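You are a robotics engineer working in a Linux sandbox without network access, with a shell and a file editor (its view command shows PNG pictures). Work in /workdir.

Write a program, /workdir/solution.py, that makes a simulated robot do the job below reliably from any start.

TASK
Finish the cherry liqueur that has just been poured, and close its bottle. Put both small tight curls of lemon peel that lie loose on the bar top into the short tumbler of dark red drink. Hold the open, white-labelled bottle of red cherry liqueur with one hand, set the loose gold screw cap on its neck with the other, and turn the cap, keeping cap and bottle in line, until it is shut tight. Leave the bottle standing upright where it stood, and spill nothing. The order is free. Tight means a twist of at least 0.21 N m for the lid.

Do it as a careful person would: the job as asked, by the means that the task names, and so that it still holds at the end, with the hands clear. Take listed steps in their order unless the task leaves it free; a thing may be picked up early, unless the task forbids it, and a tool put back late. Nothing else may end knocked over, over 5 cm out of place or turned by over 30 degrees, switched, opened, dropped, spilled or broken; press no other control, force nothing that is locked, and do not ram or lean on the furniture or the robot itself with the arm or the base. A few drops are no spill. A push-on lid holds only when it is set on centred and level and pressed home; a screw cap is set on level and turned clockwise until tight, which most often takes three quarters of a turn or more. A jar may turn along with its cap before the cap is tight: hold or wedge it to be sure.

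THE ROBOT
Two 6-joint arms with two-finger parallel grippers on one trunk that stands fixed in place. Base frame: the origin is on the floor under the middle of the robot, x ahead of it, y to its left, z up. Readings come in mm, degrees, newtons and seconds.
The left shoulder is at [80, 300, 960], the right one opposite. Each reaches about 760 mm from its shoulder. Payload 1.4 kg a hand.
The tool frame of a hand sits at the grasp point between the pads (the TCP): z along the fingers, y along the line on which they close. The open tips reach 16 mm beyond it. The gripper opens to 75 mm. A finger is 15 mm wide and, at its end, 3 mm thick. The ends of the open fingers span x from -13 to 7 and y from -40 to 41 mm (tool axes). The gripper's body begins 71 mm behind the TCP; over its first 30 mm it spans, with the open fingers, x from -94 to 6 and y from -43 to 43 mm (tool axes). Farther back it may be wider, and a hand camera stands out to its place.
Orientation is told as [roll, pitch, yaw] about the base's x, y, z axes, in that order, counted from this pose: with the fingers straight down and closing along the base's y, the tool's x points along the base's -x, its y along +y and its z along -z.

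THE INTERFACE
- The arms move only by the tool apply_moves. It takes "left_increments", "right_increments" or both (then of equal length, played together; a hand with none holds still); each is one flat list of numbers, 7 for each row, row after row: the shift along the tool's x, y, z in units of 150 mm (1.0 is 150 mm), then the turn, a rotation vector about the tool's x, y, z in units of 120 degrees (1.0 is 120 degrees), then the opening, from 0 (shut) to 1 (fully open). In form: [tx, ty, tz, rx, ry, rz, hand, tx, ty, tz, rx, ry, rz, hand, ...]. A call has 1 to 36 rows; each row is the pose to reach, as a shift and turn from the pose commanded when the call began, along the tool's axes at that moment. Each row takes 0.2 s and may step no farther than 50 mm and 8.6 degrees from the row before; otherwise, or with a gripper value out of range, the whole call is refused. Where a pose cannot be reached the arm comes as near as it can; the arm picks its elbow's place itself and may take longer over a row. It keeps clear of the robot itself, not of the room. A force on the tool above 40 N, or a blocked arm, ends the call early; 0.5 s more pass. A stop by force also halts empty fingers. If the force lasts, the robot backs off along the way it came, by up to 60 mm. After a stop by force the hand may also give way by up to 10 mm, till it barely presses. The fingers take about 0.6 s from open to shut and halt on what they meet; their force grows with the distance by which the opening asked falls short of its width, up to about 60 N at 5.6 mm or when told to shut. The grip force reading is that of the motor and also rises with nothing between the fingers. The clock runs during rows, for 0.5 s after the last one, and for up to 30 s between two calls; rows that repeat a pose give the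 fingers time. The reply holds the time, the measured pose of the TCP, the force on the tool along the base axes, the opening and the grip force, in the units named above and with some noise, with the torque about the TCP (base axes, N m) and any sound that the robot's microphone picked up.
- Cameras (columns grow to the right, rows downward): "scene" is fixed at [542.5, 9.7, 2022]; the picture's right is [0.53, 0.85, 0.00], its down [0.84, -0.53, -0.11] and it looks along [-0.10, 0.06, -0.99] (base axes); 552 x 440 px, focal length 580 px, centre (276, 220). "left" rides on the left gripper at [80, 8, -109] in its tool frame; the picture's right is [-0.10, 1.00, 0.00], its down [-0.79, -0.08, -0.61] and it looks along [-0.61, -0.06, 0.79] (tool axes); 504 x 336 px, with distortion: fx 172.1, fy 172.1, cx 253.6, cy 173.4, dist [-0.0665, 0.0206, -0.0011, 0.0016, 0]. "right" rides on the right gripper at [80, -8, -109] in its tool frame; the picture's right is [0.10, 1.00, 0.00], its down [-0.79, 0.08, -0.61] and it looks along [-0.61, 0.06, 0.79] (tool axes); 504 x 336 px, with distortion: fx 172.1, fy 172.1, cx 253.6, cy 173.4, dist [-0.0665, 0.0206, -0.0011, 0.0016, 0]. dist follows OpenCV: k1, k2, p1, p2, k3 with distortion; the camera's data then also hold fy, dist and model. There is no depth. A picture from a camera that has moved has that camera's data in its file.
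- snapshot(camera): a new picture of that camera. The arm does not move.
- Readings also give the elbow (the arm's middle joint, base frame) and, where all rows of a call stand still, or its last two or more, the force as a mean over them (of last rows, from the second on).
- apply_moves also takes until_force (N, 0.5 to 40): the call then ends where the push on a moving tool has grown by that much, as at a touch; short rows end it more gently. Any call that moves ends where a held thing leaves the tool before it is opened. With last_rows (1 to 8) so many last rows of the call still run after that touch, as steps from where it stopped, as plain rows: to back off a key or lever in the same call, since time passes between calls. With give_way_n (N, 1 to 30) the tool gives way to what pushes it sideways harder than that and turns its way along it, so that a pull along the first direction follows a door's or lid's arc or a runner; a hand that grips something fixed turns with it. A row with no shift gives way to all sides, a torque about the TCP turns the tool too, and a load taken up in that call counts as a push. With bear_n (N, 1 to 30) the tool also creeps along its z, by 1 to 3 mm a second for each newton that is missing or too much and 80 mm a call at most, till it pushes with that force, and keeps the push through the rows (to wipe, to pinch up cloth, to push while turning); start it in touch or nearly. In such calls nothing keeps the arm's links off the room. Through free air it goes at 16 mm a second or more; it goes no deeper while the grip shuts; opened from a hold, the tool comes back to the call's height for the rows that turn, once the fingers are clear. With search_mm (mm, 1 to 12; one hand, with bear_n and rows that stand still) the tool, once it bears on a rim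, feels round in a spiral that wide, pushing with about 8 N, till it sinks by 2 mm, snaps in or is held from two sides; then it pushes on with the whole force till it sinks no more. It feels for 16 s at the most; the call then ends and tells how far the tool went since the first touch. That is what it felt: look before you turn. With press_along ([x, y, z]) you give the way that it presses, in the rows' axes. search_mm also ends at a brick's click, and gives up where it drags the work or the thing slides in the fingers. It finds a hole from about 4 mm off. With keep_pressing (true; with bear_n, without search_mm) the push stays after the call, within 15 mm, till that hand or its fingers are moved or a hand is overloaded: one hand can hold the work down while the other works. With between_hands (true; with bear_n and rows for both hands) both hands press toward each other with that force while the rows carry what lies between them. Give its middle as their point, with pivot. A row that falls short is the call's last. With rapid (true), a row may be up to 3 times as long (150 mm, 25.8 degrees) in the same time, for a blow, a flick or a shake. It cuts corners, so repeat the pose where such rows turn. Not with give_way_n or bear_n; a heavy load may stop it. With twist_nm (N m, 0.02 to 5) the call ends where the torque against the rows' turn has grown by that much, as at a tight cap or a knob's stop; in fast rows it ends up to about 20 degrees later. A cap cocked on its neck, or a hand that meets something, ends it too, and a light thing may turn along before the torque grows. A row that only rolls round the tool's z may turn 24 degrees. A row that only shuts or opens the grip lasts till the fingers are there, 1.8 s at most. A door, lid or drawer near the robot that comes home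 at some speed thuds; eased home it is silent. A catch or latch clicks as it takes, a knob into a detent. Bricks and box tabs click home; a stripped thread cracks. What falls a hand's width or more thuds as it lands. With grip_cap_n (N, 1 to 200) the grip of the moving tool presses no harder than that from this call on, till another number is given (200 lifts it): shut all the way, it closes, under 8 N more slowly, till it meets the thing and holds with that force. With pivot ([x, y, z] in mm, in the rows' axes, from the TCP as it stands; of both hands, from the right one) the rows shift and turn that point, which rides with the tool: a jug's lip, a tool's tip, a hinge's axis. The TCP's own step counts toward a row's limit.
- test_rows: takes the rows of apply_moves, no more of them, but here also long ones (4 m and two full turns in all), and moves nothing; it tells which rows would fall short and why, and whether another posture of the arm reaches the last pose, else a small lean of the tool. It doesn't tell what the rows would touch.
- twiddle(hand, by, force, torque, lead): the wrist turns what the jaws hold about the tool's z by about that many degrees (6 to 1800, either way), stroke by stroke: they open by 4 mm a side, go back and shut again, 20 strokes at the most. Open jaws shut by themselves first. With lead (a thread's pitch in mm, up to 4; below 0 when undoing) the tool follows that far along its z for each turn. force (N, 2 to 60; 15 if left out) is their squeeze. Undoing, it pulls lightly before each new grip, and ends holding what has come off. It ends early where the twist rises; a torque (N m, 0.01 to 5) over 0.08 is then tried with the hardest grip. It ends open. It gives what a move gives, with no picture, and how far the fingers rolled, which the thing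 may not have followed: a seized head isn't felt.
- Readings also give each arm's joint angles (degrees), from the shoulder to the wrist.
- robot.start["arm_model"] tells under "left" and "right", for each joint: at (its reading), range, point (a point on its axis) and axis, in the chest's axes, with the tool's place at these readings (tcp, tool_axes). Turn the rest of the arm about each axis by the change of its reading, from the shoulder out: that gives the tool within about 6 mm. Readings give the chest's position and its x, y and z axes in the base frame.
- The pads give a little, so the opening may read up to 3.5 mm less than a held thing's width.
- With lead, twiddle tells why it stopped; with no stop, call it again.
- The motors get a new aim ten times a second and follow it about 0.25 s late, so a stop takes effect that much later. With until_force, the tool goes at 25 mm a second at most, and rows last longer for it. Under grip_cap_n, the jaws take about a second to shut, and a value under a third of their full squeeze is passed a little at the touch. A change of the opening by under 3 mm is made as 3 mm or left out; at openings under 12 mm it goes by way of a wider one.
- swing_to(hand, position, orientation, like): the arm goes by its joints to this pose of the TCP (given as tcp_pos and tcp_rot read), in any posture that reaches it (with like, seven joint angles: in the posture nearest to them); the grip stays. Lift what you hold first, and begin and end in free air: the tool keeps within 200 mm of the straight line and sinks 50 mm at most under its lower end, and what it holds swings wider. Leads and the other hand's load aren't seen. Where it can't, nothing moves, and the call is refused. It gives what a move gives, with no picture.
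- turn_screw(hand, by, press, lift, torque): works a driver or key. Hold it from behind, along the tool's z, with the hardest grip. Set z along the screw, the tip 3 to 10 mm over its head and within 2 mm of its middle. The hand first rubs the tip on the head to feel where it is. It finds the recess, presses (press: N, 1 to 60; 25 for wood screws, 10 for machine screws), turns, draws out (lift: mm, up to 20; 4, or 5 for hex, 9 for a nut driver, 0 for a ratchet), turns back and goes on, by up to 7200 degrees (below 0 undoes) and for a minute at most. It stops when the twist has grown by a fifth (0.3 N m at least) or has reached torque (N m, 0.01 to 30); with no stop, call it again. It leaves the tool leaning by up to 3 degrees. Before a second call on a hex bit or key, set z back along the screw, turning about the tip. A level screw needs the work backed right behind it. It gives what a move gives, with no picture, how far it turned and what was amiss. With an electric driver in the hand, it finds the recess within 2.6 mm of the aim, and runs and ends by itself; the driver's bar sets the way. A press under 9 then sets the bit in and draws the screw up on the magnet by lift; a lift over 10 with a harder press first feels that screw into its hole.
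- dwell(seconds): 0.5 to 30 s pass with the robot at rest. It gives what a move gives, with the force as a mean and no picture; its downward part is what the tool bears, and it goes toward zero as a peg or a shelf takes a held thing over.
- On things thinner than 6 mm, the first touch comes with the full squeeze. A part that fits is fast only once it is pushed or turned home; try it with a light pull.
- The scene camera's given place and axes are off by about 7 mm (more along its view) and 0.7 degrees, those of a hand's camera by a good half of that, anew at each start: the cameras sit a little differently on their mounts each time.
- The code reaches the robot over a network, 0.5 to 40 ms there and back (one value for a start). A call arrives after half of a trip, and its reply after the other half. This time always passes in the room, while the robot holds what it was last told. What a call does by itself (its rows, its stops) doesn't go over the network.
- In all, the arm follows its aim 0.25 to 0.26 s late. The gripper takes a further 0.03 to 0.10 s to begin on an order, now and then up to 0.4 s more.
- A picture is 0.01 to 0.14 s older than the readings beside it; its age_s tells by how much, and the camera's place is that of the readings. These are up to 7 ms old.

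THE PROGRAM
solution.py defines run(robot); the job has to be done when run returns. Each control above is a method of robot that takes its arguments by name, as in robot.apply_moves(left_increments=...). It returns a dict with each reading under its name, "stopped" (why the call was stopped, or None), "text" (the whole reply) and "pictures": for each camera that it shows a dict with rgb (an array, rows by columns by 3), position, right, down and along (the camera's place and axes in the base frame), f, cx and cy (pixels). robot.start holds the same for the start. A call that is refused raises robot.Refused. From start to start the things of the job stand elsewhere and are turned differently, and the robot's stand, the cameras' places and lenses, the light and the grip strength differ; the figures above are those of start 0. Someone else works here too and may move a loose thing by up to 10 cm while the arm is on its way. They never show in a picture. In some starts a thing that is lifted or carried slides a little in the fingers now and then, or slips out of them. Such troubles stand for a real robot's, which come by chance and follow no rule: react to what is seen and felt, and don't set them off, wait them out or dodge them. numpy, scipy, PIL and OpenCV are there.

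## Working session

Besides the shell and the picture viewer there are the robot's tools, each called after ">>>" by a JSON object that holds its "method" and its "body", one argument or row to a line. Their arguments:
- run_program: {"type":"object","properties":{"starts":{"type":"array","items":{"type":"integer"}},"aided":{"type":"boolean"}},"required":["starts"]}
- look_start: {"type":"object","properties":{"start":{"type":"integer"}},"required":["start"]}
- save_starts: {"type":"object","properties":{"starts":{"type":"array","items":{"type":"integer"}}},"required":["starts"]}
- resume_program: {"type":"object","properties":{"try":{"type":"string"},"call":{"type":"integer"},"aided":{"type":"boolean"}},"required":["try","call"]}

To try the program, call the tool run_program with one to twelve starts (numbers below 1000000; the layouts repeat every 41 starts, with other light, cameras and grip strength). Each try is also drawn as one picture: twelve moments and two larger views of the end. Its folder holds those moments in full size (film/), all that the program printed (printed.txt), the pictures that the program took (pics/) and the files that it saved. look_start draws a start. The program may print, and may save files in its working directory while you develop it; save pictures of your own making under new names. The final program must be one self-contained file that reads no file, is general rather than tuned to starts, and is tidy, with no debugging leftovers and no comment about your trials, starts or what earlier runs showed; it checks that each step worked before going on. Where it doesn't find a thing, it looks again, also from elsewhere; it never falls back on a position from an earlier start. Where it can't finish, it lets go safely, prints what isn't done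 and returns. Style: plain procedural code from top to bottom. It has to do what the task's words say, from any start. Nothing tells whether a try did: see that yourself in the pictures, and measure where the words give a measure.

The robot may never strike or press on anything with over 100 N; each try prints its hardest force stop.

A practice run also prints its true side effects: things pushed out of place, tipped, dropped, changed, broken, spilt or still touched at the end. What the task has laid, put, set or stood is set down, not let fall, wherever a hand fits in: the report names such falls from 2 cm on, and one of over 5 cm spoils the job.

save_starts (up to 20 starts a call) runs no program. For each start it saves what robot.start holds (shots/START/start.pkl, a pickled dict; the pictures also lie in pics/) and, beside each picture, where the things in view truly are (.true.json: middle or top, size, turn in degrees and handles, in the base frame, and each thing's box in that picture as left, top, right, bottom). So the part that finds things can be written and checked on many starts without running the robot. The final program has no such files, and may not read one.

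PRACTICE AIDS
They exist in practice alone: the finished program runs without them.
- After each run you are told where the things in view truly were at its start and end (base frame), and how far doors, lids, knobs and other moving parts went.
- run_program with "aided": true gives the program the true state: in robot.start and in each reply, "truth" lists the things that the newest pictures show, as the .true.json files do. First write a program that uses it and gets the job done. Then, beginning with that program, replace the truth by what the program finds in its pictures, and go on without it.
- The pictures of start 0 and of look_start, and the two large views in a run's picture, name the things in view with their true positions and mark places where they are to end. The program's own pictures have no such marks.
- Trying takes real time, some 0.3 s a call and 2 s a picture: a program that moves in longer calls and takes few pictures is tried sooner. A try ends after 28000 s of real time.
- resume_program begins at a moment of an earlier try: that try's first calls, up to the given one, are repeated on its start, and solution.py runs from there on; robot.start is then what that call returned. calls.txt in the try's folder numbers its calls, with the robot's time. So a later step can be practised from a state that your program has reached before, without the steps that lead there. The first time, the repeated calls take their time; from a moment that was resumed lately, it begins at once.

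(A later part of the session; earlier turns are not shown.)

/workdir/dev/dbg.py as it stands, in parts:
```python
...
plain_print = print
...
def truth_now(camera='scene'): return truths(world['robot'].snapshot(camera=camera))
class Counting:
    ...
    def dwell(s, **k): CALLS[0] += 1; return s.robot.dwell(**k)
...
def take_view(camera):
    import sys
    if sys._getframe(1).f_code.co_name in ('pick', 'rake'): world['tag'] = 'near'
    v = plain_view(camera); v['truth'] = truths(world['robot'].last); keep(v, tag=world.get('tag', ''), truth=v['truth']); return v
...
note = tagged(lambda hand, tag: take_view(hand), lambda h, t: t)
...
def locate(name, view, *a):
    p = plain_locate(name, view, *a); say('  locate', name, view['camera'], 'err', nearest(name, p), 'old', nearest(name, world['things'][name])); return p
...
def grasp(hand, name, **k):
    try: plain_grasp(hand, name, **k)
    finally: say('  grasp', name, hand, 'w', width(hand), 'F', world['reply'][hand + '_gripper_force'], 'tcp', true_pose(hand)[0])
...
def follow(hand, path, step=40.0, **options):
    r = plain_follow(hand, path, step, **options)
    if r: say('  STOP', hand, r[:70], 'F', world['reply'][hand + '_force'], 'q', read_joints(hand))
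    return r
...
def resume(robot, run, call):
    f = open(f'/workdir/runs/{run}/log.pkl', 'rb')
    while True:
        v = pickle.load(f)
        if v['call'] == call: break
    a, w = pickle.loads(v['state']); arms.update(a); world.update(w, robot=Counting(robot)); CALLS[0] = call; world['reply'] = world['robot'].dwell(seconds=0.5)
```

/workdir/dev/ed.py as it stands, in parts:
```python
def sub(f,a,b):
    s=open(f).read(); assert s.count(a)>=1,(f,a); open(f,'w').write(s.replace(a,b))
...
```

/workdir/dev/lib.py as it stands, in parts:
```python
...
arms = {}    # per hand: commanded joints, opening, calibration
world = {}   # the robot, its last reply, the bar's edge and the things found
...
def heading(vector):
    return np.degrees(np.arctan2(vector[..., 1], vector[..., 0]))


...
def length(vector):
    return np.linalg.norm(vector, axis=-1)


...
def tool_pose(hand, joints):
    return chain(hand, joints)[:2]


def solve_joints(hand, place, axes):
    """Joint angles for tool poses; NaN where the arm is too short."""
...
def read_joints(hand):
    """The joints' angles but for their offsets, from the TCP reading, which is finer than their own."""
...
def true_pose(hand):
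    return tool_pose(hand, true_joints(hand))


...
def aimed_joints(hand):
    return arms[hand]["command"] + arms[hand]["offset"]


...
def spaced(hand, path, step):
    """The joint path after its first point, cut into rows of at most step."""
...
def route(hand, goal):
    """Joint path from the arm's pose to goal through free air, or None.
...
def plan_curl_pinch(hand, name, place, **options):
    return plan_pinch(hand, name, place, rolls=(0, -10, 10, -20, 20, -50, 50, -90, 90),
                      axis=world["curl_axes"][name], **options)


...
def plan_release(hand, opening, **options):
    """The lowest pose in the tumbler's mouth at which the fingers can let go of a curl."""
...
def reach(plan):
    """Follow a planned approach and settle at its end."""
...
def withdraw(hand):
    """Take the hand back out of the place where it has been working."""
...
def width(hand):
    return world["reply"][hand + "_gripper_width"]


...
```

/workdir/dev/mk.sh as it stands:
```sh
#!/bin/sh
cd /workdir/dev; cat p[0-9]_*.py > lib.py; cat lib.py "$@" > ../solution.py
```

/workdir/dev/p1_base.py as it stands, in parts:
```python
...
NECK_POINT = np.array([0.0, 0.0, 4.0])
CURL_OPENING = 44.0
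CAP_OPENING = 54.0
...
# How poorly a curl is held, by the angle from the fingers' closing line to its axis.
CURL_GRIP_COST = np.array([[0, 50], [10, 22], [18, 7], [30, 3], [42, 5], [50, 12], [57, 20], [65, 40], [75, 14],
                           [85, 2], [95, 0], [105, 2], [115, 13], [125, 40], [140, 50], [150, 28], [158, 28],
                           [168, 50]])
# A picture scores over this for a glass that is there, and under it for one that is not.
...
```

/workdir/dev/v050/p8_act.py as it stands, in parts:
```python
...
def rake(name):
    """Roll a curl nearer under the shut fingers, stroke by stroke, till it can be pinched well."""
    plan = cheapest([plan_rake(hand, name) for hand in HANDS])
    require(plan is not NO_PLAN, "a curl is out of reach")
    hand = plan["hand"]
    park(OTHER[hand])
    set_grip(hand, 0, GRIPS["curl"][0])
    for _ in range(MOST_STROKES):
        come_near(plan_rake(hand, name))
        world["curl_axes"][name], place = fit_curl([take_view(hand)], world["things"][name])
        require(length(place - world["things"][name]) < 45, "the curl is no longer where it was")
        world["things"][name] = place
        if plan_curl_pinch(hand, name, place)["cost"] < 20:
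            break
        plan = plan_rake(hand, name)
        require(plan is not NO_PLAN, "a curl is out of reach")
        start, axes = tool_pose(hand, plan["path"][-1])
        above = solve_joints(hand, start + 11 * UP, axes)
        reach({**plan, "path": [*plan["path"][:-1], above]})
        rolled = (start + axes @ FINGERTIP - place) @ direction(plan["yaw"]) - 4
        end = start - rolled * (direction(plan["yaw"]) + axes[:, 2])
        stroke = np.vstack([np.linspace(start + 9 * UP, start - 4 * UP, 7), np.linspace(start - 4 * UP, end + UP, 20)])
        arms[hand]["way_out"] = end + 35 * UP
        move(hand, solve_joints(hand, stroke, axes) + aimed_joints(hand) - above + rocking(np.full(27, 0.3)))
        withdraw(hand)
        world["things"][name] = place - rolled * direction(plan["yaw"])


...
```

```bash
cd /workdir/dev; mkdir -p v063; cp p[0-9]_*.py v063/; python3 - <<'E'
from ed import *
sub('p1_base.py','''CURL_GRIP_COST = np.array([[0, 50], [10, 22], [18, 7], [30, 3], [42, 5], [50, 12], [57, 20], [65, 40], [75, 14],
                           [85, 2], [95, 0], [105, 2], [115, 13], [125, 40], [140, 50], [150, 28], [158, 28],
                           [168, 50]])''','''CURL_GRIP_COST = np.array([[0, 65], [10, 38], [18, 23], [30, 19], [42, 21], [50, 28], [57, 36], [65, 50], [75, 14],
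                           [85, 2], [95, 0], [105, 2], [115, 13], [125, 50], [140, 65], [150, 44], [158, 44],
                           [168, 65]])''')
sub('p1_base.py','CURL_OPENING = 44.0','CURL_OPENING = 50.0')
sub('p8_act.py','["cost"] < 20:','["cost"] < 30:')
E
sh mk.sh dbg.py; sed -i 's/if a.split.*: print(l)/if not 70<int(a.split(" a")[1][:3])<120: print(l)/' t65.py; python3 t65.py
```

```text
41
063_start334 [605.  61.]    67( 55) r a 15 p50 r 10 |  1067(1055) r a 15 p50 r 10
063_start334 [ 658. -199.]    37( 25) r a 27 p45 r  0 |  1037(1025) r a 27 p45 r  0
044_start134 [581. 139.]    74( 57) r a151 p70 r  0 |  1074(1057) r a151 p70 r  0
044_start135 [606.  -2.]    49( 28) l a 32 p45 r  0 |    52( 37) r a106 p50 r-10
048_start300 [ 706. -268.]    72( 56) r a 19 p50 r 10 |  1072(1056) r a 19 p50 r 10
048_start301 [ 621. -157.]    38( 23) r a 29 p40 r  0 |   430(415) r a 71 p50 r 10
050_start309 [ 599. -193.]    42( 27) r a 24 p45 r  0 |  1042(1027) r a 24 p45 r  0
050_start309 [574. -54.]    79( 63) l a149 p45 r  0 |  1079(1063) l a149 p45 r  0
050_start311 [ 604. -110.]    43( 23) r a 28 p40 r  0 |    54( 35) r a 77 p45 r 10Traceback (most recent call last):
  File "/workdir/dev/t65.py", line 35, in <module>
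    if not 70<int(a.split(" a")[1][:3])<120: print(l)
                  ~~~~~~~~~~~~~^^^
IndexError: list index out of range
```

>>> {"method": "run_program", "body": {
  "starts": [375,339,341,350,357,358,366,367,372,342,347,345]
}}

```text
start 375: the program ran to its end; ended at 535 s after 282 calls; force stops 0; side effects: none; picture: runs/064_start375/film.png
truly, at the start (base frame, mm): lemon twist middle [660.0, -199.0, 928.0], turned 117.0 degrees; tumbler middle [527.0, -108.0, 966.0], turned -19.0 degrees; lemon twist middle [603.0, 60.0, 928.0], turned -57.0 degrees; liqueur bottle middle [533.0, 129.0, 1046.0], turned 54.0 degrees; lid middle [600.0, 300.0, 931.0], turned 90.0 degrees; middle bar drawer middle [653.0, -150.0, 771.0], slid to 0.0 (shut 0.0, open 320.0); left bar drawer middle [653.0, 540.0, 771.0], slid to 0.0 (shut 0.0, open 320.0); lemon juice bottle middle [820.0, -356.0, 1014.0], turned 100.0 degrees; lemon juice bottle stopper middle [821.0, -320.0, 1029.0], turned to -157.3 degrees (shut 0.0, open 180.0)
truly, at the end (base frame, mm): tumbler middle [527.0, -108.0, 966.0], turned -19.0 degrees; liqueur bottle middle [534.0, 130.0, 1046.0], turned 61.0 degrees; lid middle [534.0, 130.0, 1165.0], turned 161.0 degrees
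truly, parts that move: middle bar drawer slides from 0 (shut) to 320 (open) mm: 0 at the start, 0 to 0 on the way, 0 at the end; left bar drawer slides from 0 (shut) to 320 (open) mm: 0 at the start, 0 to 0 on the way, 0 at the end; lemon juice bottle stopper turns from 0 (shut) to 180 (open) degrees: -157.3 at the start, -157.3 to -157.3 on the way, -157.3 at the end; lemon juice bottle bail turns from 0 (shut) to 170 (open) degrees: 168.1 at the start, 168.1 to 168.1 on the way, 168.1 at the end; lemon juice bottle lever turns from 0 (shut) to 135 (open) degrees: 24.3 at the start, 24.3 to 24.3 on the way, 24.3 at the end; honey syrup bottle lever turns from 0 (shut) to 135 (open) degrees: 25 at the start, 25 to 25 on the way, 25 at the end; empty swing-top bottle lever turns from 0 (shut) to 135 (open) degrees: -0 at the start, -0 to -0 on the way, -0 at the end; empty swing-top bottle stopper turns from 0 (shut) to 180 (open) degrees: 0 at the start, 0 to 0 on the way, 0 at the end
Trouble: the fingers missed the curl 2
Done.

start 339: the program ran to its end; ended at 635 s after 334 calls; force stops 0; side effects: none; picture: runs/064_start339/film.png
truly, at the start (base frame, mm): lemon twist middle [642.0, -239.0, 928.0], turned 3.0 degrees; tumbler middle [747.0, -104.0, 966.0], turned 75.0 degrees; lemon twist middle [583.0, 139.0, 928.0], turned -112.0 degrees; liqueur bottle middle [742.0, 233.0, 1046.0], turned 33.0 degrees; lid middle [600.0, 300.0, 931.0], turned 90.0 degrees; middle bar drawer middle [653.0, -150.0, 771.0], slid to 0.0 (shut 0.0, open 320.0); left bar drawer middle [653.0, 540.0, 771.0], slid to 0.0 (shut 0.0, open 320.0); lemon juice bottle middle [820.0, -356.0, 1014.0], turned 100.0 degrees; lemon juice bottle stopper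 middle [821.0, -320.0, 1029.0], turned to -157.3 degrees (shut 0.0, open 180.0)
truly, at the end (base frame, mm): tumbler middle [747.0, -104.0, 966.0], turned 75.0 degrees; lemon twist middle [724.0, -99.0, 940.0], turned -94.0 degrees; liqueur bottle middle [739.0, 229.0, 1046.0], turned 33.0 degrees; lid middle [739.0, 229.0, 1165.0], turned 160.0 degrees
truly, parts that move: middle bar drawer slides from 0 (shut) to 320 (open) mm: 0 at the start, 0 to 0 on the way, 0 at the end; left bar drawer slides from 0 (shut) to 320 (open) mm: 0 at the start, 0 to 0 on the way, 0 at the end; lemon juice bottle stopper turns from 0 (shut) to 180 (open) degrees: -157.3 at the start, -157.3 to -157.3 on the way, -157.3 at the end; lemon juice bottle bail turns from 0 (shut) to 170 (open) degrees: 168.1 at the start, 168.1 to 168.1 on the way, 168.1 at the end; lemon juice bottle lever turns from 0 (shut) to 135 (open) degrees: 24.3 at the start, 24.3 to 24.3 on the way, 24.3 at the end; honey syrup bottle lever turns from 0 (shut) to 135 (open) degrees: 25 at the start, 25 to 25 on the way, 25 at the end; honey syrup bottle bail turns from 0 (shut) to 170 (open) degrees: 160.2 at the start, 160.2 to 160.2 on the way, 160.2 at the end; honey syrup bottle stopper turns from 0 (shut) to 180 (open) degrees: -63.8 at the start, -63.8 to -63.8 on the way, -63.8 at the end
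Done.

start 341: the program ran to its end; ended at 590 s after 307 calls; force stops 0; side effects: none; picture: runs/064_start341/film.png
truly, at the start (base frame, mm): lemon twist middle [709.0, -269.0, 928.0], turned 73.0 degrees; tumbler middle [686.0, -59.0, 966.0], turned -120.0 degrees; lemon twist middle [611.0, -156.0, 928.0], turned 64.0 degrees; liqueur bottle middle [579.0, 105.0, 1046.0], turned 66.0 degrees; lid middle [650.0, 250.0, 931.0], turned 90.0 degrees; middle bar drawer middle [703.0, -200.0, 771.0], slid to 0.0 (shut 0.0, open 320.0); left bar drawer middle [703.0, 490.0, 771.0], slid to 0.0 (shut 0.0, open 320.0)
truly, at the end (base frame, mm): lemon twist middle [709.0, -57.0, 943.0], turned 133.0 degrees; tumbler middle [686.0, -59.0, 966.0], turned -120.0 degrees; liqueur bottle middle [578.0, 104.0, 1046.0], turned 62.0 degrees; lid middle [578.0, 104.0, 1165.0], turned 162.0 degrees; left bar drawer middle [703.0, 490.0, 771.0], slid to 0.0 (shut 0.0, open 320.0)
truly, parts that move: middle bar drawer slides from 0 (shut) to 320 (open) mm: 0 at the start, 0 to 0 on the way, 0 at the end; left bar drawer slides from 0 (shut) to 320 (open) mm: 0 at the start, 0 to 0 on the way, 0 at the end; lemon juice bottle stopper turns from 0 (shut) to 180 (open) degrees: -157.3 at the start, -157.3 to -157.3 on the way, -157.3 at the end; lemon juice bottle bail turns from 0 (shut) to 170 (open) degrees: 168.1 at the start, 168.1 to 168.1 on the way, 168.1 at the end; lemon juice bottle lever turns from 0 (shut) to 135 (open) degrees: 24.3 at the start, 24.3 to 24.3 on the way, 24.3 at the end; honey syrup bottle stopper turns from 0 (shut) to 180 (open) degrees: -63.8 at the start, -63.8 to -63.8 on the way, -63.8 at the end; honey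 syrup bottle lever turns from 0 (shut) to 135 (open) degrees: 25 at the start, 25 to 25 on the way, 25 at the end; honey syrup bottle bail turns from 0 (shut) to 170 (open) degrees: 160.2 at the start, 160.2 to 160.2 on the way, 160.2 at the end
Trouble: the fingers missed the curl 2
Done.

start 350: the program ran to its end; ended at 687 s after 345 calls; force stops 0; side effects: none; picture: runs/064_start350/film.png
truly, at the start (base frame, mm): lemon twist middle [598.0, -195.0, 928.0], turned 126.0 degrees; tumbler middle [593.0, -107.0, 966.0], turned 89.0 degrees; lemon twist middle [575.0, -55.0, 928.0], turned -1.0 degrees; liqueur bottle middle [706.0, 22.0, 1046.0], turned -125.0 degrees; lid middle [600.0, 250.0, 931.0], turned 90.0 degrees; middle bar drawer middle [653.0, -200.0, 771.0], slid to 0.0 (shut 0.0, open 320.0); left bar drawer middle [653.0, 490.0, 771.0], slid to 0.0 (shut 0.0, open 320.0); lemon juice bottle middle [820.0, -406.0, 1014.0], turned 100.0 degrees
truly, at the end (base frame, mm): tumbler middle [593.0, -107.0, 966.0], turned 89.0 degrees; liqueur bottle middle [702.0, 23.0, 1046.0], turned -131.0 degrees; left bar drawer middle [653.0, 490.0, 771.0], slid to 0.0 (shut 0.0, open 320.0)
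truly, parts that move: middle bar drawer slides from 0 (shut) to 320 (open) mm: 0 at the start, 0 to 0 on the way, 0 at the end; left bar drawer slides from 0 (shut) to 320 (open) mm: 0 at the start, 0 to 0 on the way, 0 at the end; lemon juice bottle stopper turns from 0 (shut) to 180 (open) degrees: -157.3 at the start, -157.3 to -157.3 on the way, -157.3 at the end; lemon juice bottle bail turns from 0 (shut) to 170 (open) degrees: 168.1 at the start, 168.1 to 168.1 on the way, 168.1 at the end; lemon juice bottle lever turns from 0 (shut) to 135 (open) degrees: 24.3 at the start, 24.3 to 24.3 on the way, 24.3 at the end; honey syrup bottle lever turns from 0 (shut) to 135 (open) degrees: 25 at the start, 25 to 25 on the way, 25 at the end; honey syrup bottle bail turns from 0 (shut) to 170 (open) degrees: 160.2 at the start, 160.2 to 160.2 on the way, 160.2 at the end; honey syrup bottle stopper turns from 0 (shut) to 180 (open) degrees: -63.8 at the start, -63.8 to -63.8 on the way, -63.8 at the end
Done.

start 357: the program ran to its end; ended at 594 s after 295 calls; force stops 0; side effects: none; picture: runs/064_start357/film.png
truly, at the start (base frame, mm): lemon twist middle [637.0, -277.0, 928.0], turned 110.0 degrees; tumbler middle [532.0, -172.0, 966.0], turned -80.0 degrees; lemon twist middle [585.0, 3.0, 928.0], turned 77.0 degrees; liqueur bottle middle [486.0, -1.0, 1046.0], turned 150.0 degrees; lid middle [550.0, 300.0, 931.0], turned 90.0 degrees; middle bar drawer middle [603.0, -150.0, 771.0], slid to 0.0 (shut 0.0, open 320.0); left bar drawer middle [603.0, 540.0, 771.0], slid to 0.0 (shut 0.0, open 320.0)
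truly, at the end (base frame, mm): tumbler middle [532.0, -172.0, 966.0], turned -80.0 degrees; liqueur bottle middle [485.0, 0.0, 1046.0], turned 148.0 degrees; lid middle [485.0, 0.0, 1165.0], turned 139.0 degrees
truly, parts that move: middle bar drawer slides from 0 (shut) to 320 (open) mm: 0 at the start, 0 to 0 on the way, 0 at the end; left bar drawer slides from 0 (shut) to 320 (open) mm: 0 at the start, 0 to 0 on the way, 0 at the end; empty swing-top bottle stopper turns from 0 (shut) to 180 (open) degrees: 0 at the start, 0 to 0 on the way, 0 at the end; empty swing-top bottle lever turns from 0 (shut) to 135 (open) degrees: -0 at the start, -0 to -0 on the way, -0 at the end; empty swing-top bottle bail turns from 0 (shut) to 170 (open) degrees: -0 at the start, -0 to -0 on the way, -0 at the end; lemon juice bottle bail turns from 0 (shut) to 170 (open) degrees: 168.1 at the start, 168.1 to 168.1 on the way, 168.1 at the end; lemon juice bottle stopper turns from 0 (shut) to 180 (open) degrees: -157.3 at the start, -157.3 to -157.3 on the way, -157.3 at the end; lemon juice bottle lever turns from 0 (shut) to 135 (open) degrees: 24.3 at the start, 24.3 to 24.3 on the way, 24.3 at the end
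Trouble: the right hand did not get through
Done.

start 358: the program ran to its end; ended at 588 s after 295 calls; force stops 0; side effects: none; picture: runs/064_start358/film.png
truly, at the start (base frame, mm): lemon twist middle [612.0, -98.0, 928.0], turned -145.0 degrees; tumbler middle [500.0, -72.0, 966.0], turned -142.0 degrees; lemon twist middle [492.0, 153.0, 928.0], turned -162.0 degrees; liqueur bottle middle [428.0, 136.0, 1046.0], turned 95.0 degrees; lid middle [500.0, 250.0, 931.0], turned 90.0 degrees; middle bar drawer middle [553.0, -200.0, 771.0], slid to 0.0 (shut 0.0, open 320.0); left bar drawer middle [553.0, 490.0, 771.0], slid to 0.0 (shut 0.0, open 320.0); lemon juice bottle middle [720.0, -406.0, 1014.0], turned 100.0 degrees
truly, at the end (base frame, mm): tumbler middle [500.0, -72.0, 966.0], turned -142.0 degrees; lemon twist middle [489.0, -91.0, 942.0], turned 20.0 degrees; liqueur bottle middle [427.0, 136.0, 1046.0], turned 89.0 degrees; lid middle [427.0, 136.0, 1165.0], turned 159.0 degrees; left bar drawer middle [553.0, 490.0, 771.0], slid to 0.0 (shut 0.0, open 320.0)
truly, parts that move: middle bar drawer slides from 0 (shut) to 320 (open) mm: 0 at the start, 0 to 0 on the way, 0 at the end; left bar drawer slides from 0 (shut) to 320 (open) mm: 0 at the start, 0 to 0 on the way, 0 at the end; lemon juice bottle stopper turns from 0 (shut) to 180 (open) degrees: -157.3 at the start, -157.3 to -157.3 on the way, -157.3 at the end; lemon juice bottle lever turns from 0 (shut) to 135 (open) degrees: 24.3 at the start, 24.3 to 24.3 on the way, 24.3 at the end; lemon juice bottle bail turns from 0 (shut) to 170 (open) degrees: 168.1 at the start, 168.1 to 168.1 on the way, 168.1 at the end; honey syrup bottle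 stopper turns from 0 (shut) to 180 (open) degrees: -63.8 at the start, -63.8 to -63.8 on the way, -63.8 at the end; honey syrup bottle lever turns from 0 (shut) to 135 (open) degrees: 25 at the start, 25 to 25 on the way, 25 at the end; empty swing-top bottle lever turns from 0 (shut) to 135 (open) degrees: -0 at the start, -0 to -0 on the way, -0 at the end
Trouble: the curl 2 slipped out of the fingers
Done.

start 366: the program ran to its end; ended at 524 s after 262 calls; force stops 0; side effects: none; picture: runs/064_start366/film.png
truly, at the start (base frame, mm): lemon twist middle [688.0, -224.0, 928.0], turned 133.0 degrees; tumbler middle [662.0, -12.0, 966.0], turned -109.0 degrees; lemon twist middle [516.0, 18.0, 928.0], turned 0.0 degrees; liqueur bottle middle [585.0, 137.0, 1046.0], turned -178.0 degrees; lid middle [600.0, 250.0, 931.0], turned 90.0 degrees; middle bar drawer middle [653.0, -200.0, 771.0], slid to 0.0 (shut 0.0, open 320.0); left bar drawer middle [653.0, 490.0, 771.0], slid to 0.0 (shut 0.0, open 320.0)
truly, at the end (base frame, mm): tumbler middle [662.0, -12.0, 966.0], turned -109.0 degrees; liqueur bottle middle [583.0, 137.0, 1046.0], turned -177.0 degrees; lid middle [583.0, 137.0, 1165.0], turned 171.0 degrees
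truly, parts that move: middle bar drawer slides from 0 (shut) to 320 (open) mm: 0 at the start, 0 to 0 on the way, 0 at the end; left bar drawer slides from 0 (shut) to 320 (open) mm: 0 at the start, 0 to 0 on the way, 0 at the end; lemon juice bottle stopper turns from 0 (shut) to 180 (open) degrees: -157.3 at the start, -157.3 to -157.3 on the way, -157.3 at the end; lemon juice bottle bail turns from 0 (shut) to 170 (open) degrees: 168.1 at the start, 168.1 to 168.1 on the way, 168.1 at the end; lemon juice bottle lever turns from 0 (shut) to 135 (open) degrees: 24.3 at the start, 24.3 to 24.3 on the way, 24.3 at the end; honey syrup bottle stopper turns from 0 (shut) to 180 (open) degrees: -63.8 at the start, -63.8 to -63.8 on the way, -63.8 at the end; honey syrup bottle bail turns from 0 (shut) to 170 (open) degrees: 160.2 at the start, 160.2 to 160.2 on the way, 160.2 at the end; empty swing-top bottle lever turns from 0 (shut) to 135 (open) degrees: -0 at the start, -0 to -0 on the way, -0 at the end
Done.

start 367: the program ran to its end; ended at 507 s after 252 calls; force stops 0; side effects: none; picture: runs/064_start367/film.png
truly, at the start (base frame, mm): lemon twist middle [442.0, -139.0, 928.0], turned -141.0 degrees; tumbler middle [675.0, -130.0, 966.0], turned 67.0 degrees; lemon twist middle [431.0, -42.0, 928.0], turned 115.0 degrees; liqueur bottle middle [518.0, -34.0, 1046.0], turned -131.0 degrees; lid middle [500.0, 150.0, 931.0], turned 90.0 degrees; middle bar drawer middle [553.0, -300.0, 771.0], slid to 0.0 (shut 0.0, open 320.0); left bar drawer middle [553.0, 390.0, 771.0], slid to 0.0 (shut 0.0, open 320.0)
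truly, at the end (base frame, mm): tumbler middle [675.0, -130.0, 966.0], turned 67.0 degrees; liqueur bottle middle [516.0, -36.0, 1046.0], turned -135.0 degrees; left bar drawer middle [553.0, 390.0, 771.0], slid to 0.0 (shut 0.0, open 320.0); middle bar drawer middle [553.0, -300.0, 771.0], slid to 0.0 (shut 0.0, open 320.0); lid middle [516.0, -36.0, 1165.0], turned 161.0 degrees
truly, parts that move: middle bar drawer slides from 0 (shut) to 320 (open) mm: 0 at the start, 0 to 0 on the way, 0 at the end; left bar drawer slides from 0 (shut) to 320 (open) mm: 0 at the start, 0 to 0 on the way, 0 at the end; lemon juice bottle stopper turns from 0 (shut) to 180 (open) degrees: -157.3 at the start, -157.3 to -157.3 on the way, -157.3 at the end; lemon juice bottle bail turns from 0 (shut) to 170 (open) degrees: 168.1 at the start, 168.1 to 168.1 on the way, 168.1 at the end; lemon juice bottle lever turns from 0 (shut) to 135 (open) degrees: 24.3 at the start, 24.3 to 24.3 on the way, 24.3 at the end; empty swing-top bottle lever turns from 0 (shut) to 135 (open) degrees: -0 at the start, -0 to -0 on the way, -0 at the end; empty swing-top bottle bail turns from 0 (shut) to 170 (open) degrees: -0 at the start, -0 to -0 on the way, -0 at the end; empty swing-top bottle stopper turns from 0 (shut) to 180 (open) degrees: 0 at the start, 0 to 0 on the way, 0 at the end
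Done.

start 372: the program ran to its end; ended at 656 s after 342 calls; force stops 0; side effects: none; picture: runs/064_start372/film.png
truly, at the start (base frame, mm): lemon twist middle [613.0, -75.0, 928.0], turned -78.0 degrees; tumbler middle [757.0, -111.0, 966.0], turned -93.0 degrees; lemon twist middle [624.0, 25.0, 928.0], turned 52.0 degrees; liqueur bottle middle [747.0, 94.0, 1046.0], turned 125.0 degrees; lid middle [650.0, 200.0, 931.0], turned 90.0 degrees; middle bar drawer middle [703.0, -250.0, 771.0], slid to 0.0 (shut 0.0, open 320.0); left bar drawer middle [703.0, 440.0, 771.0], slid to 0.0 (shut 0.0, open 320.0)
truly, at the end (base frame, mm): lemon twist middle [752.0, -124.0, 940.0], turned -60.0 degrees; tumbler middle [757.0, -111.0, 966.0], turned -93.0 degrees; lemon twist middle [778.0, -115.0, 940.0], turned 69.0 degrees; liqueur bottle middle [739.0, 91.0, 1046.0], turned 119.0 degrees; left bar drawer middle [703.0, 440.0, 771.0], slid to 0.0 (shut 0.0, open 320.0); middle bar drawer middle [703.0, -250.0, 771.0], slid to 0.0 (shut 0.0, open 320.0)
truly, parts that move: middle bar drawer slides from 0 (shut) to 320 (open) mm: 0 at the start, 0 to 0 on the way, 0 at the end; left bar drawer slides from 0 (shut) to 320 (open) mm: 0 at the start, 0 to 0 on the way, 0 at the end; lemon juice bottle stopper turns from 0 (shut) to 180 (open) degrees: -157.3 at the start, -157.3 to -157.3 on the way, -157.3 at the end; lemon juice bottle lever turns from 0 (shut) to 135 (open) degrees: 24.3 at the start, 24.3 to 24.3 on the way, 24.3 at the end; lemon juice bottle bail turns from 0 (shut) to 170 (open) degrees: 168.1 at the start, 168.1 to 168.1 on the way, 168.1 at the end; honey syrup bottle lever turns from 0 (shut) to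 135 (open) degrees: 25 at the start, 25 to 25 on the way, 25 at the end; honey syrup bottle bail turns from 0 (shut) to 170 (open) degrees: 160.2 at the start, 160.2 to 160.2 on the way, 160.2 at the end; empty swing-top bottle lever turns from 0 (shut) to 135 (open) degrees: -0 at the start, -0 to -0 on the way, -0 at the end
Done.

start 342: the program ran to its end; ended at 795 s after 416 calls; force stops 0; side effects: none; picture: runs/064_start342/film.png
truly, at the start (base frame, mm): lemon twist middle [620.0, -158.0, 928.0], turned -77.0 degrees; tumbler middle [607.0, -17.0, 966.0], turned -180.0 degrees; lemon twist middle [585.0, 102.0, 928.0], turned -142.0 degrees; liqueur bottle middle [602.0, 200.0, 1046.0], turned -99.0 degrees; lid middle [600.0, 300.0, 931.0], turned 90.0 degrees; middle bar drawer middle [653.0, -150.0, 771.0], slid to 0.0 (shut 0.0, open 320.0); left bar drawer middle [653.0, 540.0, 771.0], slid to 0.0 (shut 0.0, open 320.0); lemon juice bottle middle [820.0, -356.0, 1014.0], turned 100.0 degrees; lemon juice bottle stopper middle [821.0, -320.0, 1029.0], turned to -157.3 degrees (shut 0.0, open 180.0)
truly, at the end (base frame, mm): lemon twist middle [720.0, -45.0, 928.0], turned -85.0 degrees; tumbler middle [607.0, -17.0, 966.0], turned -179.0 degrees; liqueur bottle middle [600.0, 200.0, 1046.0], turned -103.0 degrees; lid middle [600.0, 200.0, 1165.0], turned 156.0 degrees
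truly, parts that move: middle bar drawer slides from 0 (shut) to 320 (open) mm: 0 at the start, 0 to 0 on the way, 0 at the end; left bar drawer slides from 0 (shut) to 320 (open) mm: 0 at the start, 0 to 0 on the way, 0 at the end; lemon juice bottle stopper turns from 0 (shut) to 180 (open) degrees: -157.3 at the start, -157.3 to -157.3 on the way, -157.3 at the end; lemon juice bottle lever turns from 0 (shut) to 135 (open) degrees: 24.3 at the start, 24.3 to 24.3 on the way, 24.3 at the end; lemon juice bottle bail turns from 0 (shut) to 170 (open) degrees: 168.1 at the start, 168.1 to 168.1 on the way, 168.1 at the end; honey syrup bottle lever turns from 0 (shut) to 135 (open) degrees: 25 at the start, 25 to 25 on the way, 25 at the end; honey syrup bottle bail turns from 0 (shut) to 170 (open) degrees: 160.2 at the start, 160.2 to 160.2 on the way, 160.2 at the end; empty swing-top bottle lever turns from 0 (shut) to 135 (open) degrees: -0 at the start, -0 to -0 on the way, -0 at the end
Trouble: the right hand did not get through
Trouble: a curl is out of reach
Not done: the curls are not both in the drink

start 347: the program ran to its end; ended at 1195 s after 545 calls; force stops 0; side effects: none; picture: runs/064_start347/film.png
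truly, at the start (base frame, mm): lemon twist middle [789.0, -206.0, 928.0], turned 117.0 degrees; tumbler middle [722.0, -109.0, 966.0], turned -163.0 degrees; lemon twist middle [623.0, -186.0, 928.0], turned 25.0 degrees; liqueur bottle middle [615.0, 36.0, 1046.0], turned 105.0 degrees; lid middle [650.0, 200.0, 931.0], turned 90.0 degrees; middle bar drawer middle [703.0, -250.0, 771.0], slid to 0.0 (shut 0.0, open 320.0); left bar drawer middle [703.0, 440.0, 771.0], slid to 0.0 (shut 0.0, open 320.0)
truly, at the end (base frame, mm): tumbler middle [722.0, -109.0, 966.0], turned -163.0 degrees; liqueur bottle middle [611.0, 40.0, 1046.0], turned 101.0 degrees; lid middle [611.0, 40.0, 1165.0], turned 141.0 degrees; left bar drawer middle [703.0, 440.0, 771.0], slid to 0.0 (shut 0.0, open 320.0); middle bar drawer middle [703.0, -250.0, 771.0], slid to 0.0 (shut 0.0, open 320.0)
truly, parts that move: middle bar drawer slides from 0 (shut) to 320 (open) mm: 0 at the start, 0 to 0 on the way, 0 at the end; left bar drawer slides from 0 (shut) to 320 (open) mm: 0 at the start, 0 to 0 on the way, 0 at the end; empty swing-top bottle lever turns from 0 (shut) to 135 (open) degrees: -0 at the start, -0 to -0 on the way, -0 at the end; empty swing-top bottle stopper turns from 0 (shut) to 180 (open) degrees: 0 at the start, 0 to 0 on the way, 0 at the end; empty swing-top bottle bail turns from 0 (shut) to 170 (open) degrees: -0 at the start, -0 to -0 on the way, -0 at the end; lemon juice bottle stopper turns from 0 (shut) to 180 (open) degrees: -157.3 at the start, -157.3 to -157.3 on the way, -157.3 at the end; lemon juice bottle lever turns from 0 (shut) to 135 (open) degrees: 24.3 at the start, 24.3 to 24.3 on the way, 24.3 at the end; lemon juice bottle bail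 turns from 0 (shut) to 170 (open) degrees: 168.1 at the start, 168.1 to 168.1 on the way, 168.1 at the end
Trouble: the right hand was stopped: out of reach
Trouble: the cap did not find the neck
Done.

start 345: the program ran to its end; ended at 503 s after 247 calls; force stops 0; side effects: none; picture: runs/064_start345/film.png
truly, at the start (base frame, mm): lemon twist middle [572.0, -144.0, 928.0], turned -43.0 degrees; tumbler middle [463.0, -212.0, 966.0], turned -114.0 degrees; lemon twist middle [481.0, -30.0, 928.0], turned 95.0 degrees; liqueur bottle middle [537.0, 60.0, 1046.0], turned -114.0 degrees; lid middle [500.0, 150.0, 931.0], turned 90.0 degrees; middle bar drawer middle [553.0, -300.0, 771.0], slid to 0.0 (shut 0.0, open 320.0); left bar drawer middle [553.0, 390.0, 771.0], slid to 0.0 (shut 0.0, open 320.0)
truly, at the end (base frame, mm): tumbler middle [463.0, -212.0, 966.0], turned -114.0 degrees; liqueur bottle middle [537.0, 61.0, 1046.0], turned -119.0 degrees; left bar drawer middle [553.0, 390.0, 771.0], slid to 0.0 (shut 0.0, open 320.0); middle bar drawer middle [553.0, -300.0, 771.0], slid to 0.0 (shut 0.0, open 320.0); lid middle [537.0, 61.0, 1165.0], turned 138.0 degrees
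truly, parts that move: middle bar drawer slides from 0 (shut) to 320 (open) mm: 0 at the start, 0 to 0 on the way, 0 at the end; left bar drawer slides from 0 (shut) to 320 (open) mm: 0 at the start, 0 to 0 on the way, 0 at the end; lemon juice bottle stopper turns from 0 (shut) to 180 (open) degrees: -157.3 at the start, -157.3 to -157.3 on the way, -157.3 at the end; honey syrup bottle lever turns from 0 (shut) to 135 (open) degrees: 25 at the start, 25 to 25 on the way, 25 at the end; lemon juice bottle bail turns from 0 (shut) to 170 (open) degrees: 168.1 at the start, 168.1 to 168.1 on the way, 168.1 at the end; lemon juice bottle lever turns from 0 (shut) to 135 (open) degrees: 24.3 at the start, 24.3 to 24.3 on the way, 24.3 at the end; honey syrup bottle bail turns from 0 (shut) to 170 (open) degrees: 160.2 at the start, 160.2 to 160.2 on the way, 160.2 at the end; honey syrup bottle stopper turns from 0 (shut) to 180 (open) degrees: -63.8 at the start, -63.8 to -63.8 on the way, -63.8 at the end
Done.
```

```bash
cd /workdir/dev; for s in 375 341 357 358 342 347; do echo "== $s"; grep -E -B1 "grasp curl|STOP" ../runs/064_start$s/detail.txt | grep -v "^--" | cut -c1-170| head -14; grep -E "found|Trouble|seek" ../runs/064_start$s/detail.txt | cut -c1-190 | sed 's/, 920.0//g'| uniq -f2 | head -8; done; for s in 339 350 366 367 372 345; do echo "== $s"; grep -E "grasp curl" ../runs/064_start$s/detail.txt; done
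```

```text
== 375
[43 74]     settle right q [10. 47. 59. 30. 95.  5.] [-0.2 -0.4  1.1]
[44 77]   grasp curl 2 right w 7.1 F 56.3 tcp [ 652.5 -200.1  935.9]
[86 156]     settle right q [  3.  58.  37.  48.  62. -42.] [ 0.1 -0.3  2.8] [ 0.6 -0.3  3.7] [ 0.3 -0.4  2.5]
[87 159]   grasp curl 2 right w 14.7 F 5.3 tcp [ 661.3 -212.   934. ]
[107 200]     settle right q [ 36.  62.  33.  37. 106.  14.] [ 2.  -2.8  1.9] [ 2.1 -1.1  2.1] [ 0.8 -0.9  2.9]
[108 204]   grasp curl 1 right w 22.1 F 7.3 tcp [602.7  61.1 934.7]
[36 56]   found {'bottle': [536.0, 130.0], 'tumbler': [524.0, -110.0], 'cap': [603.0, 301.0], 'curl 1': [605.0, 61.0], 'curl 2': [658.0, -200.0]} capped Fa
[44 77] Trouble: the fingers missed the curl 2
[77 131]   found {'bottle': [536.0, 130.0], 'tumbler': [525.0, -110.0], 'cap': [603.0, 302.0], 'curl 1': [606.0, 60.0], 'curl 2': [667.0, -207.0]} capped F
[151 279]   found {'bottle': [538.0, 130.0], 'tumbler': [523.0, -109.0], 'cap': [604.0, 302.0]} capped False
[196 388]   seek True 5 height 249.38951139398455
[282 535]   found {'bottle': [536.0, 129.0], 'tumbler': [522.0, -110.0]} capped True
== 341
[44 75]     settle right q [  8.  42.  65.  36.  62. -33.] [ 2.3 -0.8  0.2] [-0.3  0.2  0.3]
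[45 79]   grasp curl 1 right w 15.2 F 6.4 tcp [ 604.9 -160.6  933.1]
[72 134]     settle right q [  7.  61.  33.  41. 116.  34.] [ 1.3 -0.7  2.8] [1.1 0.  3. ] [-1.   0.7  2.8]
[73 137]   grasp curl 2 right w 8.8 F 20.0 tcp [ 703.6 -266.7  935.5]
[114 210]     settle right q [ 1. 53. 50. 27. 84. -5.] [ 1.9  0.3 -1.1] [-0.5  0.  -0.8]
[115 214]   grasp curl 1 right w 15.6 F 3.3 tcp [ 699.5 -274.2  932.3]
[36 55]   found {'bottle': [581.0, 103.0], 'tumbler': [682.0, -61.0], 'cap': [654.0, 249.0], 'curl 1': [611.0, -157.0], 'curl 2': [708.0, -270.0]} capped F
[73 137] Trouble: the fingers missed the curl 2
[106 190]   found {'bottle': [582.0, 102.0], 'tumbler': [682.0, -62.0], 'cap': [654.0, 249.0], 'curl 1': [710.0, -272.0]} capped False
[164 300]   found {'bottle': [579.0, 101.0], 'tumbler': [682.0, -62.0], 'cap': [654.0, 249.0]} capped False
[213 422]   seek True 8 height 247.7214928479009
[307 590]   found {'bottle': [580.0, 101.0], 'tumbler': [684.0, -62.0]} capped True
== 357
[44 77]     settle right q [ 3. 40. 67. 33. 94.  5.] [0.7 0.8 1.4] [ 0.3 -0.5  1. ]
[45 79]   grasp curl 1 right w 23.0 F 4.5 tcp [ 632.8 -278.6  934.8]
[47 84]   STOP right stopped in row 5 (right hand): the held thing left the tool; the comma F [-1.3, 0.1, 0.0] q [ 14.   35.1  48.   57.1 104.2   7.5]
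[88 162]     settle left q [ 23.  59.  33.  58.  55. -55.] [2.  2.  5.1] [1.9 1.7 4.7] [2.1 1.  5.4]
[89 165]   grasp curl 1 left w 15.2 F 6.3 tcp [583.6   8.3 935.8]
[114 231]     settle right q [ 4. 55. 35. 86. 89. 79.] [5.1 1.7 3.3] [ 4.6 -0.6  3.4] [ 4.1 -0.2  2.9]
[115 233]   grasp curl 2 right w 33.1 F 2.6 tcp [ 561.7 -219.5  936.8]
[36 56]   found {'bottle': [488.0, -1.0], 'tumbler': [531.0, -174.0], 'cap': [554.0, 301.0], 'curl 1': [639.0, -278.0], 'curl 2': [587.0, 4.0]} capped Fals
[47 84] Trouble: the right hand did not get through
[79 137]   found {'bottle': [488.0, -1.0], 'tumbler': [535.0, -176.0], 'cap': [554.0, 301.0], 'curl 1': [587.0, 6.0], 'curl 2': [555.0, -224.0]} capped Fal
[156 307]   found {'bottle': [488.0, -2.0], 'tumbler': [529.0, -174.0], 'cap': [555.0, 302.0]} capped False
[204 426]   seek True 10 height 248.4033373363127
[295 594]   found {'bottle': [488.0, -1.0], 'tumbler': [530.0, -175.0]} capped True
== 358
[45 84]     settle right q [15. 44. 62. 31. 75. -6.] [1.4 0.  3.2] [0.9 0.8 3.1] [ 0.9 -0.1  2.9]
[46 87]   grasp curl 1 right w 14.8 F 5.8 tcp [ 604.2 -102.3  934.9]
[68 138]     settle left q [ 10.  35.  71.  67.  51. -69.] [4.3 0.9 2.2] [2.4 0.6 2.8] [ 1.9 -0.1  2.1]
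[69 140]   grasp curl 2 left w 20.5 F 3.5 tcp [492.5 157.2 935.4]
[70 142]   STOP left stopped in row 3 (left hand): the held thing left the tool; the comman F [0.6, -0.1, 0.4] q [  9.9  34.8  65.3  69.6  51.8 -70.8]
[111 222]     settle left q [  8.  34.  74.  66.  45. -71.] [4.8 0.9 2.6] [2.2 0.2 2.8] [-0.4  0.1  2.3]
[112 225]   grasp curl 1 left w 22.4 F 7.0 tcp [488.6 162.5 935.1]
[36 58]   found {'bottle': [429.0, 138.0], 'tumbler': [500.0, -74.0], 'cap': [505.0, 251.0], 'curl 1': [610.0, -97.0], 'curl 2': [498.0, 158.0]} capped Fal
[70 142] Trouble: the curl 2 slipped out of the fingers
[102 197]   found {'bottle': [430.0, 137.0], 'tumbler': [499.0, -72.0], 'cap': [505.0, 252.0], 'curl 1': [497.0, 156.0]} capped False
[159 315]   found {'bottle': [429.0, 137.0], 'tumbler': [502.0, -71.0], 'cap': [506.0, 252.0]} capped False
[204 425]   seek True 6 height 246.67796551621245
[295 588]   found {'bottle': [428.0, 138.0], 'tumbler': [498.0, -73.0]} capped True
== 342
[43 75]     settle left q [ 27.  44.  62.  41. 122.  39.] [ 0.4 -0.2  0.4]
[44 78]   grasp curl 1 left w 14.8 F 5.8 tcp [577.9 100.4 933.9]
[67 131]     settle right q [ 19.  43.  62.  39. 108.  22.] [ 0.7  0.3 -0.1]
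[68 134]   grasp curl 2 right w 22.4 F 6.0 tcp [ 612.2 -156.5  933.8]
[70 138]   STOP right stopped in row 6 (right hand): the held thing left the tool; the comma F [-7.1, -2.9, -2.6] q [23.5 43.5 39.5 45.3 97.6 10.4]
[36 56]   found {'bottle': [601.0, 199.0], 'tumbler': [604.0, -19.0], 'cap': [602.0, 300.0], 'curl 1': [583.0, 101.0], 'curl 2': [620.0, -159.0]} capped Fa
[70 138] Trouble: the right hand did not get through
[102 191]   found {'bottle': [602.0, 198.0], 'tumbler': [603.0, -19.0], 'cap': [602.0, 300.0], 'curl 1': [720.0, -46.0]} capped False
[102 191] Trouble: a curl is out of reach
[133 244]   found {'bottle': [600.0, 199.0], 'tumbler': [603.0, -18.0], 'cap': [603.0, 300.0], 'curl 1': [719.0, -47.0]} capped False
[133 244] Trouble: a curl is out of reach
[164 298]   found {'bottle': [600.0, 198.0], 'tumbler': [603.0, -19.0], 'cap': [601.0, 300.0], 'curl 1': [720.0, -45.0]} capped False
[164 298] Trouble: a curl is out of reach
== 347
[44 76]     settle right q [11. 43. 62. 35. 86. -5.] [0.7 0.1 1.7] [0.6 0.4 1.2]
[45 80]   grasp curl 1 right w 14.8 F 5.4 tcp [ 617.8 -184.9  934.9]
[74 148]     settle right q [ 3. 76. 21. 17. 86. 73.] [-0.1 -0.3 -5.7] [-0.7 -0.1 -2.6] [-0.5 -0.8 -0.8]
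[79 160]   STOP right out of reach F [-8.8, -0.7, -0.3] q [ 3.5 54.6 52.3  7.4 87.3 74.1]
[210 453]     settle right q [ 15.  54.  44.  45. 118.  32.] [ 0.5 -1.1  1.5] [1.5 1.5 0.6] [-0.7 -0.8  3.7]
[211 456]   grasp curl 1 right w 22.8 F 7.2 tcp [ 643.7 -200.7  934. ]
[36 56]   found {'bottle': [614.0, 35.0], 'tumbler': [722.0, -111.0], 'cap': [652.0, 201.0], 'curl 1': [622.0, -187.0], 'curl 2': [790.0, -207.0]} capped F
[79 160] Trouble: the right hand was stopped: out of reach
[111 214]   found {'bottle': [614.0, 35.0], 'tumbler': [717.0, -109.0], 'cap': [653.0, 201.0], 'curl 1': [783.0, -200.0]} capped False
[201 429]   found {'bottle': [614.0, 35.0], 'tumbler': [717.0, -110.0], 'cap': [652.0, 201.0], 'curl 1': [647.0, -204.0]} capped False
[264 557]   found {'bottle': [614.0, 35.0], 'tumbler': [721.0, -110.0], 'cap': [652.0, 200.0]} capped False
[323 709]   seek False 18 height 261.42780040416915
[344 777]   seek False 19 height 261.0584533099868
[346 784] Trouble: the cap did not find the neck
== 339
[44 76]   grasp curl 1 right w 14.9 F 7.4 tcp [ 633.5 -237.5  933.5]
[63 113]   grasp curl 2 right w 33.2 F 10.8 tcp [579.2 138.2 931.3]
== 350
[45 80]   grasp curl 1 right w 22.8 F 5.4 tcp [ 591.3 -196.2  933.9]
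[67 131]   grasp curl 2 left w 33.3 F 8.0 tcp [570.7 -52.8 935.6]
== 366
[44 78]   grasp curl 1 left w 15.3 F 5.5 tcp [511.3  19.5 935. ]
[70 138]   grasp curl 2 right w 23.1 F 6.5 tcp [ 685.6 -222.6  935.4]
== 367
[45 83]   grasp curl 1 right w 15.2 F 6.3 tcp [ 439.4 -140.   935.6]
[67 132]   grasp curl 2 right w 15.2 F 3.5 tcp [428.  -43.2 936.2]
== 372
[44 76]   grasp curl 2 right w 14.4 F 7.9 tcp [619.1  23.8 936. ]
[66 123]   grasp curl 1 right w 22.6 F 6.9 tcp [608.2 -73.  933.2]
== 345
[46 87]   grasp curl 1 right w 15.2 F 5.9 tcp [ 571.3 -139.   935.7]
[68 140]   grasp curl 2 left w 15.2 F 4.4 tcp [475.9 -27.  938.5]
```

```bash
cd /workdir/dev; cat > e26.py <<'E'

# watch the curl in the fingers, from the near view on
def rel(hand):
    T = truth_now(hand).get('curl', []); p, A = true_pose(hand)
    if not T: return None
    t = min(T, key=lambda t: length(t[:3] - p)); return (t[:3] - p) @ A, round((t[3] - heading(A[:, 1])) % 180), round(t[4]), 'z %.0f' % t[2], width(hand), world['reply'][hand + '_gripper_force']
def run(robot):
    resume(robot, RUN, CALL)
    name = NAME; hand = HAND
    plan = plan_curl_pinch(hand, name, world['things'][name])
    place = locate(name, take_view(hand))
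    places, axes = tool_pose(hand, plan["path"])
    plan = {**plan, 'path': solve_joints(hand, places + place - world["things"][name], axes)}
    plain_print(plan['pitch'], plan['roll'], rel(hand))
    reach(plan); plain_print('reached', rel(hand))
    grasp(hand, name); plain_print('grasped', rel(hand)); note(hand, 'grasped')
    withdraw(hand); plain_print('lifted', rel(hand)); note(hand, 'lifted')
    for k in range(4):
        world['reply'] = world['robot'].dwell(seconds=3); plain_print('wait', rel(hand))
    world['things'].pop(name)
    goal = plan_release(hand, 33)['path'][0]; path = spaced(hand, np.vstack([aimed_joints(hand), route(hand, goal)]), 40)
    for k in range(0, len(path), 2):
        plain_print(follow(hand, path[k:k + 2]), rel(hand))
E
echo "RUN,CALL,NAME,HAND='064_start342',62,'curl 2','right'" > c26.py; grep -n "locate curl 2" ../runs/064_start342/detail.txt; sh mk.sh dbg.py e26.py c26.py
```

```text
10:[64 124]   locate curl 2 right err [ 616.6 -157.2  920. ] old [ 619.9 -158.7  920. ]
```

```bash
cd /workdir/dev; sed -i 's/,62,/,64,/' c26.py; sh mk.sh dbg.py e26.py c26.py
```

```text
(no output)
```

>>> {"method": "resume_program", "body": {
  "try": "064_start342",
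  "call": 64,
  "aided": true
}}

```text
start 342: the program ran to its end; ended at 156 s after 29 calls; force stops 0; side effects: twist is still touched; picture: runs/065_start342/film.png
truly, at the start (base frame, mm): lemon twist middle [620.0, -158.0, 928.0], turned -77.0 degrees; tumbler middle [607.0, -17.0, 966.0], turned -180.0 degrees; lemon twist middle [585.0, 102.0, 928.0], turned -142.0 degrees; liqueur bottle middle [602.0, 200.0, 1046.0], turned -99.0 degrees; lid middle [600.0, 300.0, 931.0], turned 90.0 degrees; middle bar drawer middle [653.0, -150.0, 771.0], slid to 0.0 (shut 0.0, open 320.0); left bar drawer middle [653.0, 540.0, 771.0], slid to 0.0 (shut 0.0, open 320.0); lemon juice bottle middle [820.0, -356.0, 1014.0], turned 100.0 degrees; lemon juice bottle stopper middle [821.0, -320.0, 1029.0], turned to -157.3 degrees (shut 0.0, open 180.0)
truly, at the end (base frame, mm): lemon twist middle [605.0, -20.0, 1063.0], turned -41.0 degrees; tumbler middle [607.0, -17.0, 966.0], turned -179.0 degrees; lemon twist middle [617.0, -25.0, 940.0], turned 157.0 degrees; liqueur bottle middle [602.0, 200.0, 1046.0], turned -99.0 degrees; lid middle [600.0, 300.0, 931.0], turned 90.0 degrees; middle bar drawer middle [653.0, -150.0, 771.0], slid to 0.0 (shut 0.0, open 320.0); gin bottle middle [880.0, -195.0, 1072.0], turned 60.0 degrees; gin bottle cap middle [880.0, -195.0, 1218.0], turned 60.0 degrees; lemon juice bottle stopper middle [821.0, -320.0, 1029.0], turned to -157.3 degrees (shut 0.0, open 180.0); honey syrup bottle middle [852.0, -292.0, 1014.0], turned 77.0 degrees; honey syrup bottle lever middle [859.0, -303.0, 1072.0], turned to 25.0 degrees (shut 0.0, open 135.0); lemon juice bottle bail middle [821.0, -333.0, 1047.0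], turned to 168.1 degrees (shut 0.0, open 170.0); lemon juice bottle lever middle [821.0, -342.0, 1072.0], turned to 24.3 degrees (shut 0.0, open 135.0); lemon juice bottle middle [820.0, -356.0, 1014.0], turned 100.0 degrees
truly, parts that move: middle bar drawer slides from 0 (shut) to 320 (open) mm: 0 at the start, 0 to 0 on the way, 0 at the end; left bar drawer slides from 0 (shut) to 320 (open) mm: 0 at the start, 0 to 0 on the way, 0 at the end; lemon juice bottle stopper turns from 0 (shut) to 180 (open) degrees: -157.3 at the start, -157.3 to -157.3 on the way, -157.3 at the end; lemon juice bottle lever turns from 0 (shut) to 135 (open) degrees: 24.3 at the start, 24.3 to 24.3 on the way, 24.3 at the end; lemon juice bottle bail turns from 0 (shut) to 170 (open) degrees: 168.1 at the start, 168.1 to 168.1 on the way, 168.1 at the end; honey syrup bottle lever turns from 0 (shut) to 135 (open) degrees: 25 at the start, 25 to 25 on the way, 25 at the end; honey syrup bottle bail turns from 0 (shut) to 170 (open) degrees: 160.2 at the start, 160.2 to 160.2 on the way, 160.2 at the end; honey syrup bottle stopper turns from 0 (shut) to 180 (open) degrees: -63.8 at the start, -63.8 to -63.8 on the way, -63.8 at the end
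40.0 0.0 (array([37.4,  1.6, 56.1]), 22, 166, 'z 928', 50.2, 0.0)
reached (array([-1.1, -0.5,  8. ]), 22, 166, 'z 928', 50.2, 0.0)
grasped (array([-0.9,  0.4,  7.8]), 21, 171, 'z 928', 22.8, 6.5)
lifted (array([-1.1,  0.3,  6.6]), 21, 172, 'z 993', 22.8, 6.5)
wait (array([-0.9,  0.2,  6.7]), 21, 172, 'z 993', 22.8, 7.0)
wait (array([-0.9,  0.1,  6.7]), 21, 172, 'z 993', 22.8, 6.5)
wait (array([-0.8,  0.1,  6.7]), 21, 172, 'z 993', 22.8, 6.6)
wait (array([-0.7,  0. ,  6.7]), 21, 172, 'z 993', 22.8, 7.3)
None (array([ 1.2, -2.4,  7.7]), 21, 172, 'z 1014', 22.4, 5.4)
None (array([ 1.4, -1.4,  7.4]), 21, 174, 'z 1036', 22.4, 5.3)
None (array([ 1.5, -1. ,  7.4]), 21, 173, 'z 1071', 22.4, 5.1)
None (array([ 2.5, -0.1,  8. ]), 21, 176, 'z 1063', 22.4, 5.2)
```

```bash
cd /workdir/dev; cat > e27.py <<'E'

def rel(hand):
    T = truth_now(hand).get('curl', []); p, A = true_pose(hand)
    if not T: return None
    t = min(T, key=lambda t: length(t[:3] - p)); return (t[:3] - p) @ A, round((t[3] - heading(A[:, 1])) % 180), round(t[4]), t[:3], width(hand), world['reply'][hand + '_gripper_force']
def run(robot):
    resume(robot, RUN, CALL)
    name = NAME; hand = HAND
    arms[hand].update(command=read_joints(hand), asked=0, opening=width(hand), load=name)
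    plain_print('lifted', rel(hand)); note(hand, 'lifted')
    world['things'].pop(name)
    goal = plan_release(hand, 33)['path'][0]; path = spaced(hand, np.vstack([aimed_joints(hand), route(hand, goal)]), 40)
    for k in range(0, len(path), 1):
        plain_print(follow(hand, path[k:k + 1]), rel(hand))
E
sh mk.sh dbg.py e27.py c26.py; sed -n 62,72p ../runs/064_start342/calls.txt
```

```text
62 119.5 s apply_moves
63 123.6 s apply_moves
64 123.7 s snapshot
65 125.8 s apply_moves
66 127.8 s apply_moves
67 131.3 s apply_moves
68 134.4 s apply_moves
69 136.2 s apply_moves
70 138.2 s apply_moves
71 139.2 s apply_moves
72 141.3 s apply_moves
```

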